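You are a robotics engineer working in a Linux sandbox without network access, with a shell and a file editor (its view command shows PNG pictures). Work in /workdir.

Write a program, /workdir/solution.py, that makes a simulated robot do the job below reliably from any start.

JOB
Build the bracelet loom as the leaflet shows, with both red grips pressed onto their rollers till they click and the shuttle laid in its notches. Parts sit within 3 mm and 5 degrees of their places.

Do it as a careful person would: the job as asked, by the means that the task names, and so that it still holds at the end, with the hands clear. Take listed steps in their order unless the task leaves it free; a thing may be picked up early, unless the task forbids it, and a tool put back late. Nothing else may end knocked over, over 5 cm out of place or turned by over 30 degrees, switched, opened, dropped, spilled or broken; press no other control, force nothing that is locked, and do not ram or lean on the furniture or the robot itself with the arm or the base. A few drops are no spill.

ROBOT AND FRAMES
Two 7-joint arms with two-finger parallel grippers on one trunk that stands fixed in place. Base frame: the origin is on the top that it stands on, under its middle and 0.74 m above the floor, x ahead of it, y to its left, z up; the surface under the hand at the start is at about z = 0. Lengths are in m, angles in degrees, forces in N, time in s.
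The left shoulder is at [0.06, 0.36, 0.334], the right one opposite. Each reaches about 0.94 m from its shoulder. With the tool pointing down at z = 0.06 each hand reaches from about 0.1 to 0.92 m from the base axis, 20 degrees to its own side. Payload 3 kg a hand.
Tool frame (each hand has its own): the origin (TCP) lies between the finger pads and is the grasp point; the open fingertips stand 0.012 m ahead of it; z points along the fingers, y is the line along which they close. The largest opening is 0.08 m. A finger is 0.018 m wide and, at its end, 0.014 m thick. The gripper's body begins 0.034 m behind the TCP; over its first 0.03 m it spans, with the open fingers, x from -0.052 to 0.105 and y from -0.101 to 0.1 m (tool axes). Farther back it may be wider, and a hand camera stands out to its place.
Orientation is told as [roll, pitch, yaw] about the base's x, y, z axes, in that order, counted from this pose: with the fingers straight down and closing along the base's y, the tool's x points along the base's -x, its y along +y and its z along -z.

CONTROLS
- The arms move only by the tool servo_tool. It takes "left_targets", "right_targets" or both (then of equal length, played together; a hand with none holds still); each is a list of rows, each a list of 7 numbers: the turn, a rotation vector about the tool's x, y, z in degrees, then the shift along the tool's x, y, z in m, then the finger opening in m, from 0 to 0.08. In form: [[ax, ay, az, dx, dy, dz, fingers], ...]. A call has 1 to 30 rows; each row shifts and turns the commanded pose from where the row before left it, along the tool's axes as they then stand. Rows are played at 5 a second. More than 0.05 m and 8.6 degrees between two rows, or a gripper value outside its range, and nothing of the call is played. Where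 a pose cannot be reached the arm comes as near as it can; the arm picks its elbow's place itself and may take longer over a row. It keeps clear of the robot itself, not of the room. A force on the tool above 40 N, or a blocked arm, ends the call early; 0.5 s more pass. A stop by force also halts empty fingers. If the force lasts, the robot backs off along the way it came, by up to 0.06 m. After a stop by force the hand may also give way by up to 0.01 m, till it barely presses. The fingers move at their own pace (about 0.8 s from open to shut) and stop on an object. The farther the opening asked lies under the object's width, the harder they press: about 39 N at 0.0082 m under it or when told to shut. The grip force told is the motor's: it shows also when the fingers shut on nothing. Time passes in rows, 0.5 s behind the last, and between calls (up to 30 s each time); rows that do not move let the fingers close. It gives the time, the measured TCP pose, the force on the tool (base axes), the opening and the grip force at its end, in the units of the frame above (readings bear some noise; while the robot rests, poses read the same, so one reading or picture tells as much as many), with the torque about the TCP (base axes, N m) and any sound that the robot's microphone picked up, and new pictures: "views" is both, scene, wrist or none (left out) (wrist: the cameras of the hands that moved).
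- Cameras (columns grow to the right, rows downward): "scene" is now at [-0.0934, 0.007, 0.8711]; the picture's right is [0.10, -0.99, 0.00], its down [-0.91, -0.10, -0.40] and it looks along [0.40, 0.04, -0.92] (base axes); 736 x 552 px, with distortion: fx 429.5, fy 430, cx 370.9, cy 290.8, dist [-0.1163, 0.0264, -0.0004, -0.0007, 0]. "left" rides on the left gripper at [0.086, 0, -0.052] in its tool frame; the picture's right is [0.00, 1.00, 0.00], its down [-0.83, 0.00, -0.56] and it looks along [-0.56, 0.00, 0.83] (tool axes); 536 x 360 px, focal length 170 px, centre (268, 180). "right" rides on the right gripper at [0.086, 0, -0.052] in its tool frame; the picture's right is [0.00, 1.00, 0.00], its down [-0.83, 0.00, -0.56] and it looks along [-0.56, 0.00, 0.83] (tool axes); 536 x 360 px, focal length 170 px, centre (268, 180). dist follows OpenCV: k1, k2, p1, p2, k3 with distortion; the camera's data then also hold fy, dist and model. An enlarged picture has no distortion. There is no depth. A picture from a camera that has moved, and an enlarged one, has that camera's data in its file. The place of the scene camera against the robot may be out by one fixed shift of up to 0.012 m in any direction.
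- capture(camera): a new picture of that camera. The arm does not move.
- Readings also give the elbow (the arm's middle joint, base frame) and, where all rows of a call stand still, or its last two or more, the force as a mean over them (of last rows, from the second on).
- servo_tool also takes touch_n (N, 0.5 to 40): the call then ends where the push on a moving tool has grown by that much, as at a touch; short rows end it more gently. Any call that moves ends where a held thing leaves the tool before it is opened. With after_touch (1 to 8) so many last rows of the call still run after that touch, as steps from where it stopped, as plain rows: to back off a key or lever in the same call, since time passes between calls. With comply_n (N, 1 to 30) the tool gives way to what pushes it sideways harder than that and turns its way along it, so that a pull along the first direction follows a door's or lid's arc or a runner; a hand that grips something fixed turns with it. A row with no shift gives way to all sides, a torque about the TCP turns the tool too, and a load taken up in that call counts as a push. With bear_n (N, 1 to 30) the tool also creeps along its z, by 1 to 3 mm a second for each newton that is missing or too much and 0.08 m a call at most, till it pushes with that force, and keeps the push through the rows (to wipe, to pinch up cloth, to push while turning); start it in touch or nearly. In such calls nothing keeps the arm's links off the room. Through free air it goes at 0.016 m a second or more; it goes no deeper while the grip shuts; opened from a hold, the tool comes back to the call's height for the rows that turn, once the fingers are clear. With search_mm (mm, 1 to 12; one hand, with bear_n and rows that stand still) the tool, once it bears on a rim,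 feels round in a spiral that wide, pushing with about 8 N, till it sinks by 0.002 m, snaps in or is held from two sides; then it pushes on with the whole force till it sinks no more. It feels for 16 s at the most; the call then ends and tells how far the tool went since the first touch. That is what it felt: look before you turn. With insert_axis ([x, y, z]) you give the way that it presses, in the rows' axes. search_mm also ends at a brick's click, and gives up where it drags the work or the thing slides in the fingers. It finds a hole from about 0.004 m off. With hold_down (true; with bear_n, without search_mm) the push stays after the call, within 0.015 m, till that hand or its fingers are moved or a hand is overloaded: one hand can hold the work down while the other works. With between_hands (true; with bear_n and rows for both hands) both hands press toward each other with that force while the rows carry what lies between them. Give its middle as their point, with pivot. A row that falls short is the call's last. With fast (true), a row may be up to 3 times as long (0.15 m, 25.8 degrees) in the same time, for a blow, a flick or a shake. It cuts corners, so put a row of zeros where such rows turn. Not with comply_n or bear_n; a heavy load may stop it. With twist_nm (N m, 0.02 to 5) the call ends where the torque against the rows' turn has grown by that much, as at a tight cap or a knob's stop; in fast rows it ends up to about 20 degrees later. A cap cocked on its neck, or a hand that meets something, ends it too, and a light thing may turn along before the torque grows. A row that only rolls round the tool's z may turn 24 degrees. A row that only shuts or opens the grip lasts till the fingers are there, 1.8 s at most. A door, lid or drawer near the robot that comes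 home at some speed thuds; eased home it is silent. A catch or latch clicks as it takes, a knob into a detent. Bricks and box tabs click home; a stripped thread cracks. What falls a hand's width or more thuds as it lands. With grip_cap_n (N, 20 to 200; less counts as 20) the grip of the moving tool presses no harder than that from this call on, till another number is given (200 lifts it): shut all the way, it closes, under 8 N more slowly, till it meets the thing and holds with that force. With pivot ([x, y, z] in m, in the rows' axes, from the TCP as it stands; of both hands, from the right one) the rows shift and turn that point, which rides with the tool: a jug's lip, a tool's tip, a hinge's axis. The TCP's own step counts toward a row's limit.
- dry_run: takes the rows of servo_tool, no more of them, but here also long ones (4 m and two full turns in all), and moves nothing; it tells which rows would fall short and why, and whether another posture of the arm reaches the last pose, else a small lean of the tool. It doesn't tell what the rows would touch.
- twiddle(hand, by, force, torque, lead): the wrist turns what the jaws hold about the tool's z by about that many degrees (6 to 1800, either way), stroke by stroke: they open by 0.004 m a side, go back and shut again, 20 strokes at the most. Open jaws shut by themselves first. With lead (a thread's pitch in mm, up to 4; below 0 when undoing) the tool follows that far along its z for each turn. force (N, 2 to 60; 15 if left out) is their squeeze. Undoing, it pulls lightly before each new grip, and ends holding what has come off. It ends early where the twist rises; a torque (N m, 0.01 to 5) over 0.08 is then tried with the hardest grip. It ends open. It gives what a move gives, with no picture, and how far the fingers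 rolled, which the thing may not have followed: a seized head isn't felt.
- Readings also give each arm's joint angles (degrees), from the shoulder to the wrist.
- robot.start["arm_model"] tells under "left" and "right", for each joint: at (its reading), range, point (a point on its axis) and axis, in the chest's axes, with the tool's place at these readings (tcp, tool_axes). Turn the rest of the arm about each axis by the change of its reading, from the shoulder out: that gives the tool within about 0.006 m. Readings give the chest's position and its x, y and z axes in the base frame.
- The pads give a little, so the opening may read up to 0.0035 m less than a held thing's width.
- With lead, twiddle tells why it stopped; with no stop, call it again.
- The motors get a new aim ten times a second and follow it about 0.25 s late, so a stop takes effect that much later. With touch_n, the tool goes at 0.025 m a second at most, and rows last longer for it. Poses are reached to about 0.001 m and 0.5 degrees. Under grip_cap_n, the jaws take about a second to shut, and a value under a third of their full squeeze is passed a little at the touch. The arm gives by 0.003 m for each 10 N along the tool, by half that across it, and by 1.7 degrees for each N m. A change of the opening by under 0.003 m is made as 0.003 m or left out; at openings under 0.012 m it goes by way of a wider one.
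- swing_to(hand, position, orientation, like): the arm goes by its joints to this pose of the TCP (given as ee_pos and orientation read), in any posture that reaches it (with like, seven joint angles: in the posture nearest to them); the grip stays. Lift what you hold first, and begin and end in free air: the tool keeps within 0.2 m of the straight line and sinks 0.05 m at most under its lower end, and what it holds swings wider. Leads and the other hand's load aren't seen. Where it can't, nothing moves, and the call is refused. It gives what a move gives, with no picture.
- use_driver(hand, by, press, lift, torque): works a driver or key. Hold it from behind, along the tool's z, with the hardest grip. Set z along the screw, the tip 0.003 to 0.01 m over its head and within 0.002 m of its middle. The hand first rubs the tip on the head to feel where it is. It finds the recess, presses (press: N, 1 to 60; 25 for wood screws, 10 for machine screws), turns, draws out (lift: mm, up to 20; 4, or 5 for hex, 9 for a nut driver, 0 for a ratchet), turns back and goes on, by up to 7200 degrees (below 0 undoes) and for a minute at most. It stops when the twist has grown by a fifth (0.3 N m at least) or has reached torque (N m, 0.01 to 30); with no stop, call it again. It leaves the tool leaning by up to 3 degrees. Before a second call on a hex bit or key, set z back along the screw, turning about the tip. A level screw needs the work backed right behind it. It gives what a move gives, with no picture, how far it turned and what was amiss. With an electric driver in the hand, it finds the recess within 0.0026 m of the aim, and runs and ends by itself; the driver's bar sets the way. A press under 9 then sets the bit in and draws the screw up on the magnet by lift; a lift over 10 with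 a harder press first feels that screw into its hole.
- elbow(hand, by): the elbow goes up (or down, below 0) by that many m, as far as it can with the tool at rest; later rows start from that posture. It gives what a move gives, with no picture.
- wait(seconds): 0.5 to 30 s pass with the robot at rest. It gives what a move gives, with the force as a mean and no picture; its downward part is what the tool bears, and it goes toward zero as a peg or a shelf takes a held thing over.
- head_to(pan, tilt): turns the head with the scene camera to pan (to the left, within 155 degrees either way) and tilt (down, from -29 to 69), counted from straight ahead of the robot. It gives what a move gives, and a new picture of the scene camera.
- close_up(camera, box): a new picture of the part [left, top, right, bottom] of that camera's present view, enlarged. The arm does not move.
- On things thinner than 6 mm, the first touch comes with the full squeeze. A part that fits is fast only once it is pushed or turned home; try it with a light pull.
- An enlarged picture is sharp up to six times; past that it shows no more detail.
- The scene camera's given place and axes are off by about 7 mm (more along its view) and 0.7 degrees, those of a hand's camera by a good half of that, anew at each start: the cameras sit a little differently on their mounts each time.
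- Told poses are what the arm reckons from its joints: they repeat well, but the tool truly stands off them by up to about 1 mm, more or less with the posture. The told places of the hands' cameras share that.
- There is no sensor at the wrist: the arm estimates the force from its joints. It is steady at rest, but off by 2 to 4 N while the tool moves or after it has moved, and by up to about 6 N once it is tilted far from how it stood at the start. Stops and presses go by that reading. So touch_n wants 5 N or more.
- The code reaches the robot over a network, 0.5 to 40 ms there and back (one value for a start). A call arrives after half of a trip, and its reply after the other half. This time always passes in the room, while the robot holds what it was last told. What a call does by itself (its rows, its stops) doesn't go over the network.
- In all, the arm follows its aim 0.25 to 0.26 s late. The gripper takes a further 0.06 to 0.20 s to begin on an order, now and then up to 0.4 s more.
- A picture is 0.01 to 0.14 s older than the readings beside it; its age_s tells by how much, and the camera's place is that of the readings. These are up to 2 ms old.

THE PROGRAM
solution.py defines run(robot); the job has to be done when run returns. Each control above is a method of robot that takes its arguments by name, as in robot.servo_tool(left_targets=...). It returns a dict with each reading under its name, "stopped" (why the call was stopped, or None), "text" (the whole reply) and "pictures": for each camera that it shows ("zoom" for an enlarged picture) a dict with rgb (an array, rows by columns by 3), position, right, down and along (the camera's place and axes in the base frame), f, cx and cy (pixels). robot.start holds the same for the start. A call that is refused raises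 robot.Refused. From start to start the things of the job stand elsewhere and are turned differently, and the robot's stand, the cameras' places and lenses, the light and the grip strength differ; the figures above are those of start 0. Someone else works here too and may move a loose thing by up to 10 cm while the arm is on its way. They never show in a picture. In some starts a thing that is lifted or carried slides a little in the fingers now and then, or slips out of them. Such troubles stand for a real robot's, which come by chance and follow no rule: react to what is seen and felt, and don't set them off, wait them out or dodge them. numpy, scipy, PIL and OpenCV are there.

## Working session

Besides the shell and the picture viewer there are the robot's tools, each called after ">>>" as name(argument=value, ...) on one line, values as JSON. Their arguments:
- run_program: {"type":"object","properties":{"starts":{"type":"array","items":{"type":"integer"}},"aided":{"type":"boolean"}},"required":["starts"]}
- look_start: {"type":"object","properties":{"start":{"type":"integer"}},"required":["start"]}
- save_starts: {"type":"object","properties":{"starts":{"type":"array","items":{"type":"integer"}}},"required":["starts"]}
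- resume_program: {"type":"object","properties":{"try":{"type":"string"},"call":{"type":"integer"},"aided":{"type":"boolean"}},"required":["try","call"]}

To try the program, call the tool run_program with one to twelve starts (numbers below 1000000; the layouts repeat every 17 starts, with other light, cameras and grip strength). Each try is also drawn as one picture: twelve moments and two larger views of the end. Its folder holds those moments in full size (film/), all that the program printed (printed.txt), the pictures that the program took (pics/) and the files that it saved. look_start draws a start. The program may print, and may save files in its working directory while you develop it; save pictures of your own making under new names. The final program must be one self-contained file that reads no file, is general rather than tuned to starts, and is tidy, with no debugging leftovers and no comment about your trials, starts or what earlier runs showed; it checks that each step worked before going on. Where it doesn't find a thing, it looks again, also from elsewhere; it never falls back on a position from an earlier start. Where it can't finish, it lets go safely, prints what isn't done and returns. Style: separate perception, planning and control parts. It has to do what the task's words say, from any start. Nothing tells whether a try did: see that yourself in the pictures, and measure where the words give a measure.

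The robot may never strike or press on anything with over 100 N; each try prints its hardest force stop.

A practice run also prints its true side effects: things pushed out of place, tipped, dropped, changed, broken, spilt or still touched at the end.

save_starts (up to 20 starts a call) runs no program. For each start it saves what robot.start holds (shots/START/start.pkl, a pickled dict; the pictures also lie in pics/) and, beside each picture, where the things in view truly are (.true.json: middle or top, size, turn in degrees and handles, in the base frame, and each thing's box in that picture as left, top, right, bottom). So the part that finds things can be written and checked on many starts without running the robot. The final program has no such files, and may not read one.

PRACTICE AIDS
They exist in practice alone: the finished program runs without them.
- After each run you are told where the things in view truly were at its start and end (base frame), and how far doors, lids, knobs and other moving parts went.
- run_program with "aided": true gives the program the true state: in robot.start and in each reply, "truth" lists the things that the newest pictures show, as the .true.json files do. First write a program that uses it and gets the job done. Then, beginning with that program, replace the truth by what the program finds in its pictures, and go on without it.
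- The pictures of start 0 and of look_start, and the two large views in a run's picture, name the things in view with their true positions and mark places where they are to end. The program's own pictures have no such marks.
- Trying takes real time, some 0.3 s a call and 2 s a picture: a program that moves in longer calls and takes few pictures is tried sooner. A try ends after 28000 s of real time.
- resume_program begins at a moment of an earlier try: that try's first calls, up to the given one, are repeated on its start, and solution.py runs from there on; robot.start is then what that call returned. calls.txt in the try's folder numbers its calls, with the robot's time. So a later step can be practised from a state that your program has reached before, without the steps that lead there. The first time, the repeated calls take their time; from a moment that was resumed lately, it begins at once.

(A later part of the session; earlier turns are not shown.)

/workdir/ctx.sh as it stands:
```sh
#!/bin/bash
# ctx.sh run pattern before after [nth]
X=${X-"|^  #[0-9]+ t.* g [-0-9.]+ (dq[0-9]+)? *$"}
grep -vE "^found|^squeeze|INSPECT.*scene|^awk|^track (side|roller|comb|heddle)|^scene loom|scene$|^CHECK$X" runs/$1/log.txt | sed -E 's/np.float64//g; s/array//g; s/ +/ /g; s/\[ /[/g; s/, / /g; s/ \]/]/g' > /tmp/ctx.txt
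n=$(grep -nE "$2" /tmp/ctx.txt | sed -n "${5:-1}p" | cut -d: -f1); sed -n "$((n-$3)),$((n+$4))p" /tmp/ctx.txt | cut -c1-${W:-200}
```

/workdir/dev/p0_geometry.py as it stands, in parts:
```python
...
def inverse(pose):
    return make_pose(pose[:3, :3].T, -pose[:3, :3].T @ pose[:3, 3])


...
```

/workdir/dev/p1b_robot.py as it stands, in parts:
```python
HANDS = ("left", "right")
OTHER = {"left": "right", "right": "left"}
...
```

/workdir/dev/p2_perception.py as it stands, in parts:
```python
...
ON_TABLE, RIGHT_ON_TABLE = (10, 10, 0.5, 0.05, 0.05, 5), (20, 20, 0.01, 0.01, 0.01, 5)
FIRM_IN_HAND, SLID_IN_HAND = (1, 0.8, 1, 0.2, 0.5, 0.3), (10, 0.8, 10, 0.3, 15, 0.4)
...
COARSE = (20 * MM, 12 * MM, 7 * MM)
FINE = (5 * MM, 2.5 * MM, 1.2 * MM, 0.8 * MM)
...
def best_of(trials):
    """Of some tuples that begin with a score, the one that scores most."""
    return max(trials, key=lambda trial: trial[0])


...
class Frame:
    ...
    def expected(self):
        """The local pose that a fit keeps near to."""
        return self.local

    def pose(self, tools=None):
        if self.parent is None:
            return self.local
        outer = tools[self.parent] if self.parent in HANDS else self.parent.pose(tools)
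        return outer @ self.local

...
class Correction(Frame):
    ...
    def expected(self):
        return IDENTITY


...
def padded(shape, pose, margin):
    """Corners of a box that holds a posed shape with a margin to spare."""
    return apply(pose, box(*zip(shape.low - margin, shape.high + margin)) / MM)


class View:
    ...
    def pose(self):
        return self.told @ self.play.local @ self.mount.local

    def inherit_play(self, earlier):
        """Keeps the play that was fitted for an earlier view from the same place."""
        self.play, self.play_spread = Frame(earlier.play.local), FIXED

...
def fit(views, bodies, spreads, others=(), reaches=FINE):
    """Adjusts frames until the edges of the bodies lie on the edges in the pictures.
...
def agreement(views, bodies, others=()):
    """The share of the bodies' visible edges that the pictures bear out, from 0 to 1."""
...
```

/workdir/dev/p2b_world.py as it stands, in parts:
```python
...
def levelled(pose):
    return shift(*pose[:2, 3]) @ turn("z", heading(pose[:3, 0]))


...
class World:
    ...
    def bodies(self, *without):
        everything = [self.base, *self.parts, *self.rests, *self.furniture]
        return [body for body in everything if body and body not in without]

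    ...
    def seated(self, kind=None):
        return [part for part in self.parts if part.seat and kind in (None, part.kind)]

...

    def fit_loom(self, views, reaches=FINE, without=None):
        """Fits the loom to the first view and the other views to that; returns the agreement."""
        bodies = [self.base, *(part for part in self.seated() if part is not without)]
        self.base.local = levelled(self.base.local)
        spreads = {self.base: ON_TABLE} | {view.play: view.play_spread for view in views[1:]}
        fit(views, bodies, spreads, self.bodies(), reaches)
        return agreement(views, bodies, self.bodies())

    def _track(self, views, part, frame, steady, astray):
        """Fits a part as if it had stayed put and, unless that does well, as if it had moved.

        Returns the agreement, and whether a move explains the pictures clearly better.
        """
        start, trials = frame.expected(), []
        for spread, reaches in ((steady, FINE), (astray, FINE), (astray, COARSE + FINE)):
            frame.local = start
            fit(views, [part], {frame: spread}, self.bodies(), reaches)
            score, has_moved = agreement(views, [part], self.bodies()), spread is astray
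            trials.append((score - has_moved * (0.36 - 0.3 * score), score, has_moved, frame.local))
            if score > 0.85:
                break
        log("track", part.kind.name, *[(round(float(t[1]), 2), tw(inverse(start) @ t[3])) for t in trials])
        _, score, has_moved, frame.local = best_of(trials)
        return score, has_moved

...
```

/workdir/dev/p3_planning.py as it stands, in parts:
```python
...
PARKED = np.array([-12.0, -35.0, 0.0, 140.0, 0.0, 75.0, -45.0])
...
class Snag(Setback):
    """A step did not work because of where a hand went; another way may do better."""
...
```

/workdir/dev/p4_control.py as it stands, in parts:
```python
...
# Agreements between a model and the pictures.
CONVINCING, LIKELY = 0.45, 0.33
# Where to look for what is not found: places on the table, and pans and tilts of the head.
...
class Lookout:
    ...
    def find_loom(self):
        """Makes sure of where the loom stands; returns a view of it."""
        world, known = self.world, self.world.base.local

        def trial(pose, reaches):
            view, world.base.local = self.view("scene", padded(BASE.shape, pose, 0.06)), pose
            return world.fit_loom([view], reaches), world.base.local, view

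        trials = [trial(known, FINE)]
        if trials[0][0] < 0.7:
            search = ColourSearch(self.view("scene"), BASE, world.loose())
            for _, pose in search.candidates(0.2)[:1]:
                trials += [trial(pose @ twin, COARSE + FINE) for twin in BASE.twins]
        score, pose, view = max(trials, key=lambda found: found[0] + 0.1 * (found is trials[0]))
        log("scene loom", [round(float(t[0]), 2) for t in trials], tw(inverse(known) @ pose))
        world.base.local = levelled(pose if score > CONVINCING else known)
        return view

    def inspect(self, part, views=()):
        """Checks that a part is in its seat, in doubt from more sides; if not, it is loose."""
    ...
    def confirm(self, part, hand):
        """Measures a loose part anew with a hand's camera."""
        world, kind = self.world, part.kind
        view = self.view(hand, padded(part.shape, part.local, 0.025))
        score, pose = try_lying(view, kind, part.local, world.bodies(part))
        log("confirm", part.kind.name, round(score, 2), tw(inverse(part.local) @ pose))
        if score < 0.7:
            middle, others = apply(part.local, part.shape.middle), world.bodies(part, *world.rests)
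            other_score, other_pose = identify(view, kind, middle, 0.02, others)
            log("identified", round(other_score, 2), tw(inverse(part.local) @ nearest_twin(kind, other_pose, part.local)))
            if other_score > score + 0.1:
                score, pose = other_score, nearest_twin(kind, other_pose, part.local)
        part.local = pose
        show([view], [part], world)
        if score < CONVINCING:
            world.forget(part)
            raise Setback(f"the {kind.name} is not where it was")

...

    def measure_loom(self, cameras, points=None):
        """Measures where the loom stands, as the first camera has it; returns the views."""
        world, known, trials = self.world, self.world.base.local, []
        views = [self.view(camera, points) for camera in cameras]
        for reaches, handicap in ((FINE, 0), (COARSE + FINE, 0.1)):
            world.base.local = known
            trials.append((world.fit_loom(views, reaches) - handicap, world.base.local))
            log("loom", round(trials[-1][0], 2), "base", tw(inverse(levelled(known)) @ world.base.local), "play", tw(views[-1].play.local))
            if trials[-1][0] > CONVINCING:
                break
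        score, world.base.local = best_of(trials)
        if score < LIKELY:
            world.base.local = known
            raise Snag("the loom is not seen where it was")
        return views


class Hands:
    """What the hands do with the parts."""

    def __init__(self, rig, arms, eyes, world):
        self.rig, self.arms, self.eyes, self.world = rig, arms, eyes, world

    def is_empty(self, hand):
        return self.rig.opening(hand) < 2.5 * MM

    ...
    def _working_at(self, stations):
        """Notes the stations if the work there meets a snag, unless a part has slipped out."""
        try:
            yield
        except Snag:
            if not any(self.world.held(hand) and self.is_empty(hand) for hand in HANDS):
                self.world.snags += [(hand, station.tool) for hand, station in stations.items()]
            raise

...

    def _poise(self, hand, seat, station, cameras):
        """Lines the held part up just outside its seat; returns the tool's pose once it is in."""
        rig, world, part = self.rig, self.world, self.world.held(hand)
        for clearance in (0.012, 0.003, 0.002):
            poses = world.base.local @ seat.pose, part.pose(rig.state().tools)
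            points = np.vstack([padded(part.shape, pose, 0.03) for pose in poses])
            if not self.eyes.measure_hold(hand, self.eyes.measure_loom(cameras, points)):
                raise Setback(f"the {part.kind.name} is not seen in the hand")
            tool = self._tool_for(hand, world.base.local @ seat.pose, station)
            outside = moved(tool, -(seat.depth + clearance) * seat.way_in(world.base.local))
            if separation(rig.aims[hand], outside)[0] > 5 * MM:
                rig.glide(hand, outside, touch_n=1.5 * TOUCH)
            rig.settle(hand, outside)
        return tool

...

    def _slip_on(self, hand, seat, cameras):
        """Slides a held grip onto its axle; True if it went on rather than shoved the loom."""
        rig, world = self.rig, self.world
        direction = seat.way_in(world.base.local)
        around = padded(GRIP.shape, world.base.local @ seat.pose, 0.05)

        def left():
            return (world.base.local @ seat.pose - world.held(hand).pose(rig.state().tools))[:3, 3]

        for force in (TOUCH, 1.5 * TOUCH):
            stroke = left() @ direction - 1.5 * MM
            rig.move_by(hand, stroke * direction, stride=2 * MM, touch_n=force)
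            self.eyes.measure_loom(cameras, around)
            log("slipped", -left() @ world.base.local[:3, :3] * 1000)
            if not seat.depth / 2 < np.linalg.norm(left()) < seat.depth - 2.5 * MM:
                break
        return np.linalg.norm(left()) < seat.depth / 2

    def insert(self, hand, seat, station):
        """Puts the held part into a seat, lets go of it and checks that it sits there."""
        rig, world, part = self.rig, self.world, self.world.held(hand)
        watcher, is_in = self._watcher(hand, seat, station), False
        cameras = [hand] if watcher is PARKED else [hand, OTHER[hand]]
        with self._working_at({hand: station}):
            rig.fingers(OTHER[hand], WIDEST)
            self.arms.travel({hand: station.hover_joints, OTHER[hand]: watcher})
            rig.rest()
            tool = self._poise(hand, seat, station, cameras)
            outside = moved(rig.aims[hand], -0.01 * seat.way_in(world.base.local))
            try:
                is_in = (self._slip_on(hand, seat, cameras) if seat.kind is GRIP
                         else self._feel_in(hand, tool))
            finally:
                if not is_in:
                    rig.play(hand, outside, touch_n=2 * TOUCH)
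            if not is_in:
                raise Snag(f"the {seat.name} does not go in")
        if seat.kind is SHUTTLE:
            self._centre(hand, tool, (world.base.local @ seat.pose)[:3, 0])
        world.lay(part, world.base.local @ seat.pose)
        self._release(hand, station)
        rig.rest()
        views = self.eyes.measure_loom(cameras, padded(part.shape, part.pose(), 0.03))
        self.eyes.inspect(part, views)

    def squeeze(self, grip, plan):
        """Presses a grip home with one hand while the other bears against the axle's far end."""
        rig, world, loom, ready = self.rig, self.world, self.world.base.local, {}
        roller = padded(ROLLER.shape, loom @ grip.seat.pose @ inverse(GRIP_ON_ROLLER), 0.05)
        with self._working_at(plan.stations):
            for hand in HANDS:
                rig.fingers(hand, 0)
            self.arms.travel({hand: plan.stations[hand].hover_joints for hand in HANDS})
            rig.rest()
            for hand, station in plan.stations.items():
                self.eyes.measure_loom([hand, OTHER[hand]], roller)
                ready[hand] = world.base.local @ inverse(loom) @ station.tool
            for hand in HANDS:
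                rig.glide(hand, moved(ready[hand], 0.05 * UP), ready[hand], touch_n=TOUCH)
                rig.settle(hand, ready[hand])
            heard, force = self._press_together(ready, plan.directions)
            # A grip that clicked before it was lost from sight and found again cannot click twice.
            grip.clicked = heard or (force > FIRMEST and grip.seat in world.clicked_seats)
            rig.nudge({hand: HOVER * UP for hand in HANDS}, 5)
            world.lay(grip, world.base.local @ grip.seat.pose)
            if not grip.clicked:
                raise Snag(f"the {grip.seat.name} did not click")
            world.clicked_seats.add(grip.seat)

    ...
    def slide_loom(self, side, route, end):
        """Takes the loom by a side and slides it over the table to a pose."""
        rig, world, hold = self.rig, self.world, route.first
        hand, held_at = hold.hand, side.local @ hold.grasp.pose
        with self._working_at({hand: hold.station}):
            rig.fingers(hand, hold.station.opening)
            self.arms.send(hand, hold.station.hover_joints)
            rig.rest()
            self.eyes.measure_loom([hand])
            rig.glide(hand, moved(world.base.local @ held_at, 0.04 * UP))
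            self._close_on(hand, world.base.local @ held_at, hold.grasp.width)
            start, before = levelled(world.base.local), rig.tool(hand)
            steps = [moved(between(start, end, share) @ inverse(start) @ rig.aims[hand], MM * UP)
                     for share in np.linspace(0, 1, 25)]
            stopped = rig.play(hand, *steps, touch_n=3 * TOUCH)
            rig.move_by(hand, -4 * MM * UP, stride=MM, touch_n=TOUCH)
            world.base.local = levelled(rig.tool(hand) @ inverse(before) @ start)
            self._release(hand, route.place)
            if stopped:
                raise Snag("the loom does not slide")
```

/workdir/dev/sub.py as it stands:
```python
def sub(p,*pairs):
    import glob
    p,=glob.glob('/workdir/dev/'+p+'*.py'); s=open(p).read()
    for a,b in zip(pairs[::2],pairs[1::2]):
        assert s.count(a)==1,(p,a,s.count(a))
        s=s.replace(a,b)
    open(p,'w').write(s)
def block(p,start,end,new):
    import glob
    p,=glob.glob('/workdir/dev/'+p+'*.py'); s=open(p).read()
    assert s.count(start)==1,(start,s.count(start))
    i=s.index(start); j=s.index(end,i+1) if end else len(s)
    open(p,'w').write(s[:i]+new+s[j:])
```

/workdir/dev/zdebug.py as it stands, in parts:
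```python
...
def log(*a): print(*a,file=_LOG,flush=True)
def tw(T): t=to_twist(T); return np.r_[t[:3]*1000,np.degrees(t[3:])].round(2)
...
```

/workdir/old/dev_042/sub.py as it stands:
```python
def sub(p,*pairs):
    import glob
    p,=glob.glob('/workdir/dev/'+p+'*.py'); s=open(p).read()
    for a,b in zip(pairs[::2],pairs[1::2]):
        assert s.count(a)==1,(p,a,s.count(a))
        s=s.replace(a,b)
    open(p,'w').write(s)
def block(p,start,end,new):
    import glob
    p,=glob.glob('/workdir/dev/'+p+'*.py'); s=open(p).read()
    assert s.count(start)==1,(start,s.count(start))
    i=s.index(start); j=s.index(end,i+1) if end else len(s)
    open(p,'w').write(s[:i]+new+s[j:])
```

```bash
cd /workdir; python - <<'E'
exec(open('dev/sub.py').read())
block('p2b','    def fit_loom(','    def _track(','''    def fit_loom(self, views, reaches=FINE, without=None):
        """Fits the loom to the first view, and the other views to that and to what is held.

        Returns the loom's agreement.
        """
        loom = [self.base, *(part for part in self.seated() if part is not without)]
        held = [part for part in map(self.held, HANDS) if part and views[1:]]
        self.base.local = levelled(self.base.local)
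        spreads = {self.base: ON_TABLE} | {part.parent: FIRM_IN_HAND for part in held}
        spreads |= {view.play: view.play_spread for view in views[1:]}
        fit(views, loom + held, spreads, self.bodies(), reaches)
        return agreement(views, loom, self.bodies())

''')
block('p4','    def measure_loom(','class Hands:','''
class LoomWatch:
    """Measures the loom as a working hand's camera has it, helped by one that stands still."""

    def __init__(self, eyes, cameras):
        self.eyes, self.cameras, self.views = eyes, cameras, []

    def measure(self, points=None):
        """Fits the loom to new views of some points; returns the views."""
        world, known, trials = self.eyes.world, self.eyes.world.base.local, []
        views = [self.eyes.view(camera, points) for camera in self.cameras]
        for view, earlier in zip(views[1:], self.views[1:]):
            view.inherit_play(earlier)
        base, play = world.base, views[-1].play
        for reaches, handicap in ((FINE, 0), (COARSE + FINE, 0.1)):
            base.local, play.local = known, play.expected()
            trials.append((world.fit_loom(views, reaches) - handicap, base.local, play.local))
            log("loom", round(trials[-1][0], 2), "base", tw(inverse(levelled(known)) @ world.base.local), "play", tw(views[-1].play.local))
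            if trials[-1][0] > CERTAIN:
                break
        score, base.local, play.local = best_of(trials)
        if score < LIKELY:
            base.local = known
            raise Snag("the loom is not seen where it was")
        self.views = views
        return views


''')
sub('p4','CONVINCING, LIKELY = 0.45, 0.33','CERTAIN, CONVINCING, LIKELY = 0.7, 0.45, 0.33',
'if trials[0][0] < 0.7:','if trials[0][0] < CERTAIN:','        if score < 0.7:','        if score < CERTAIN:',
'def _poise(self, hand, seat, station, cameras):','def _poise(self, hand, seat, station, watch):',
'self.eyes.measure_loom(cameras, points)','watch.measure(points)',
'def _slip_on(self, hand, seat, cameras):','def _slip_on(self, hand, seat, watch):',
'self.eyes.measure_loom(cameras, around)','watch.measure(around)',
'        cameras = [hand] if watcher is PARKED else [hand, OTHER[hand]]','        watch = LoomWatch(self.eyes, [hand] if watcher is PARKED else [hand, OTHER[hand]])',
'self._poise(hand, seat, station, cameras)','self._poise(hand, seat, station, watch)',
'self._slip_on(hand, seat, cameras)','self._slip_on(hand, seat, watch)',
'''        views = self.eyes.measure_loom(cameras, padded(part.shape, part.pose(), 0.03))
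        self.eyes.inspect(part, views)
''','''        self.eyes.inspect(part, watch.measure(padded(part.shape, part.pose(), 0.03)))
''','self.eyes.measure_loom([hand, OTHER[hand]], roller)','LoomWatch(self.eyes, [hand, OTHER[hand]]).measure(roller)',
'self.eyes.measure_loom([hand])','LoomWatch(self.eyes, [hand]).measure()',
'''        self.rig, self.arms, self.eyes, self.world = rig, arms, eyes, world

    def is_empty''','''        self.rig, self.arms, self.eyes, self.world = rig, arms, eyes, world
        self.last_setback = None

    def is_empty''',
'''        """Notes the stations if the work there meets a snag, unless a part has slipped out."""
        try:
            yield
        except Snag:
            if not any(self.world.held(hand) and self.is_empty(hand) for hand in HANDS):
''','''        """Blames the stations for a snag or a repeated setback, unless a part has slipped out."""
        try:
            yield
        except Setback as setback:
            is_repeated, self.last_setback = str(setback) == self.last_setback, str(setback)
            has_slipped = any(self.world.held(hand) and self.is_empty(hand) for hand in HANDS)
            if (isinstance(setback, Snag) or is_repeated) and not has_slipped:
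''')
E
grep -n "measure_loom" dev/*.py; sed -n '/def measure_hold/,/class Hands/p' dev/p4_control.py | head -20; X="" W=190 ./ctx.sh 044_start125 "roller does not go" 30 0 | grep -E "^(loom|track|felt|searched|SLID)|touch"; echo; X="" W=190 ./ctx.sh 044_start126 "comb does not go" 30 30 | grep -E "^(loom|track|felt|searched|SLID|SETB)|touch"
```

```text
    def measure_hold(self, hand, views=None):
        """Measures how a part sits in a hand; False if the pictures do not show it there."""
        world, part, tools = self.world, self.world.held(hand), self.rig.state().tools
        views = views or [self.view(hand, padded(part.shape, part.pose(tools), 0.025))]
        score = world.fit_held(views, hand)
        show(views, [part, world.base, *world.seated()], world)
        return score > LIKELY


class LoomWatch:
    """Measures the loom as a working hand's camera has it, helped by one that stands still."""

    def __init__(self, eyes, cameras):
        self.eyes, self.cameras, self.views = eyes, cameras, []

    def measure(self, points=None):
        """Fits the loom to new views of some points; returns the views."""
        world, known, trials = self.eyes.world, self.eyes.world.base.local, []
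        views = [self.eyes.view(camera, points) for camera in self.cameras]
        for view, earlier in zip(views[1:], self.views[1:]):
loom 0.9 base [0.36 -0.99 0.21 0.06 0.02 0.11] play [-0.85 0.14 -0.33 -0.02 -0.06 0.]
 #213 t340.7 servo_tool right 1 {'touch_n': 10.5} [0.2007 0.0334 0.1083] [0.1 0.0 -101.5] F [-0.1 0.9 1.5] M [-0.02 -0.04 0.14] g 0.0254 
loom 0.9 base [0.07 0.01 0.21 0.07 0.02 0.09] play [-1.18 0.19 -0.1 0.08 0.02 0.01]
 #217 t343.4 servo_tool right 1 {'touch_n': 10.5} [0.2006 0.0331 0.0994] [0.1 0.0 -101.5] F [0.3 1.6 1.0] M [-0.03 0.0 0.14] g 0.0254 
loom 0.87 base [-0.01 0.08 -0.01 0.07 0.04 0.01] play [-1.41 0.13 0.08 0.11 0.08 0.02]
 #222 t350.4 servo_tool right 20 {'touch_n': 7} [0.201 0.0328 0.0654] [0.1 -0.1 -101.5] F [-0.4 1.0 3.8] M [-0.14 0.11 0.18] g 0.0254 STOP stopped in row 18 (right hand): touch 
felt 3.1 [-0.03 0.35 -3.1 -0.07 0.2 0.11]
searched 2.6 [2.35 -0.03 -2.61 0.03 0.1 0.31]
 #224 t360.9 servo_tool right 4 {'touch_n': 7} [0.2011 0.0352 0.0649] [0.0 -0.2 -101.7] F [0.2 1.3 2.8] M [-0.09 0.12 0.05] g 0.0254 STOP stopped in row 3 (right hand): touch 
felt 2.6 [2.35 -0.03 -2.61 0.03 0.1 0.31]
searched 2.3 [-0.46 -1.3 -2.3 -0.36 0.4 1.11]
 #226 t370.4 servo_tool right 2 {'touch_n': 14} [0.2002 0.0326 0.1082] [0.1 -0.1 -101.5] F [0.1 1.0 0.5] M [-0.04 0.04 -0.09] g 0.0254 

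 #459 t656.4 servo_tool right 1 {'touch_n': 14} [0.435 -0.2289 0.0643] [0.1 0.3 67.4] F [0.3 1.1 -0.2] M [-0.23 -0.03 -0.02] g 0.0053 
loom 0.89 base [0.59 -0.09 -0.03 0.03 0.01 0.11] play [-0.92 1.1 -0.64 0.27 0.2 0.11]
 #468 t670.6 servo_tool right 2 {'touch_n': 10.5} [0.2867 0.154 0.1274] [0.2 0.2 7.2] F [0.4 -0.2 0.5] M [0.01 0.02 -0.08] g 0.0053 
loom 0.86 base [0.14 -0.03 -0.25 0. -0.01 -0.01] play [-0.95 0.84 -0.83 0.27 0.17 0.16]
 #472 t673.8 servo_tool right 1 {'touch_n': 10.5} [0.2866 0.1541 0.1187] [0.2 0.6 6.8] F [0.0 -0.5 0.8] M [-0.1 -0.08 0.03] g 0.0053 
loom 0.86 base [-0.08 0.09 -0.05 0.01 -0.01 0.01] play [-0.94 1.01 -0.74 0.26 0.17 0.14]
 #477 t680.4 servo_tool right 13 {'touch_n': 7} [0.2862 0.1544 0.0991] [0.2 0.4 6.9] F [-0.3 0.5 1.5] M [-0.18 -0.12 -0.09] g 0.005 STOP stopped in row 13 (right hand): touch 
felt 3.12 [0.39 0.47 -3.12 -0.09 -0.09 0.07]
searched 3.02 [-0.88 -3.21 -3.04 -0.89 -0.19 -0.13]
 #479 t687.8 servo_tool right 4 {'touch_n': 7} [0.2877 0.1513 0.0987] [1.0 0.3 7.1] F [-0.8 0.0 1.9] M [-0.08 -0.15 -0.13] g 0.005 STOP stopped in row 4 (right hand): touch 
felt 2.72 [-0.73 -2.79 -2.73 -0.89 -0.19 -0.13]
searched 2.62 [1.49 -1.21 -2.61 -0.39 -0.39 0.07]
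 #481 t696.3 servo_tool right 1 {'touch_n': 14} [0.2859 0.1534 0.128] [0.0 0.7 6.9] F [0.9 0.4 0.7] M [-0.14 0.02 -0.04] g 0.005 
SETBACK the right comb does not go in 
 #483 t699.2 servo_tool right 2 {'touch_n': 14} [0.2865 0.1536 0.1599] [0.0 0.6 6.9] F [-1.1 -0.6 -0.3] M [-0.06 -0.11 -0.12] g 0.005 
loom 0.89 base [-2.17 -0.38 -0.47 -0.01 -0.01 -0.03] play [1.13 0.56 -0.41 0.2 -0.01 0.05]
 #490 t710.4 servo_tool right 2 {'touch_n': 10.5} [0.2884 0.1523 0.1301] [-0.2 0.5 -173.0] F [0.4 1.0 3.3] M [-0.14 -0.04 -0.05] g 0.005 
loom 0.85 base [-0.03 -0.25 -0.39 -0.01 -0. 0.12] play [0.69 0.42 -0.59 0.17 0.1 0.02]
 #494 t713.9 servo_tool right 1 {'touch_n': 10.5} [0.288 0.1526 0.1211] [-0.2 0.4 -173.0] F [1.8 1.2 1.3] M [-0.2 0.04 -0.06] g 0.005 
loom 0.86 base [0.31 0.4 -0.4 0. 0. 0.02] play [0. 0.56 -0.47 0.19 0.13 0.02]
 #499 t720.8 servo_tool right 13 {'touch_n': 7} [0.2886 0.1528 0.0984] [-0.1 0.3 -173.0] F [-0.4 0.0 1.4] M [-0.11 -0.03 0.13] g 0.005 STOP stopped in row 13 (right hand): touch 
felt 0.08 [0.52 0.15 -0.08 0.18 0.13 0.16]
loom 0.88 base [-0.05 -0.04 -0.27 -0.03 0.02 -0.12] play [0.4 0.6 -0.51 0.19 0.06 0.1]
```

```bash
cd /workdir && ls && ls dev && cat mk.sh && cat final.py && ./mk.sh dev/zdebug.py && wc -l solution.py dev/p*.py
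```

```text
brief.sh
ctx.sh
dev
emb.py
final.py
last.sh
mk.sh
mont.py
old
pics
runs
sheet.sh
shots
solution.py
start0
ck.py
common.py
e1.py
e10.py
e11.py
e2.py
e3.py
e4.py
e5.py
e6.py
e7.py
e8.py
e9.py
lib0.py
lint.py
long.py
offline.py
p0_geometry.py
p1_models.py
p1b_robot.py
p2_perception.py
p2b_world.py
p3_planning.py
p4_control.py
p5_job.py
replay.py
sub.py
t_awk.py
t_berth.py
t_bias.py
t_bias2.py
t_bias3.py
t_cal.py
t_cal2.py
t_cal3.py
t_cases.py
t_col2.py
t_colour.py
t_dark.py
t_guard.py
t_hunt.py
t_id.py
t_jump.py
t_leaf.py
t_map.py
t_plan.py
t_poise.py
t_poise_sum.py
t_rect.py
t_scene.py
t_search.py
t_shut.py
t_shut2.py
t_slip.py
t_still.py
t_var.py
t_var2.py
t_walk.py
t_why.py
zdebug.py
zdrop.py
zfoot.py
zhead.py
zmix.py
zplates.py
zroll.py
#!/bin/bash
# mk.sh [extra files]: dev build
cd /workdir; cat $(python -c "import glob;print(' '.join(sorted(glob.glob('dev/p[0-9]*.py'))))") "$@" > solution.py; python -c "import ast;ast.parse(open('solution.py').read())"; wc -l solution.py
import glob,re,ast
src=''.join(open(p).read() for p in sorted(glob.glob('/workdir/dev/p[0-9]*.py')))
out=[l for l in src.split('\n') if not re.match(r'\s*(if views: )?(log|show|checkpoint)\(',l)]
s='\n'.join(out); ast.parse(s); open('/workdir/solution.py','w').write(s)
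print(len(out),'lines; >110:',sum(len(l)>110 for l in out),'>100:',sum(len(l)>100 for l in out))
3130 solution.py
  3130 solution.py
   189 dev/p0_geometry.py
   214 dev/p1_models.py
   105 dev/p1b_robot.py
   499 dev/p2_perception.py
   275 dev/p2b_world.py
   730 dev/p3_planning.py
   760 dev/p4_control.py
   279 dev/p5_job.py
  6181 total
```

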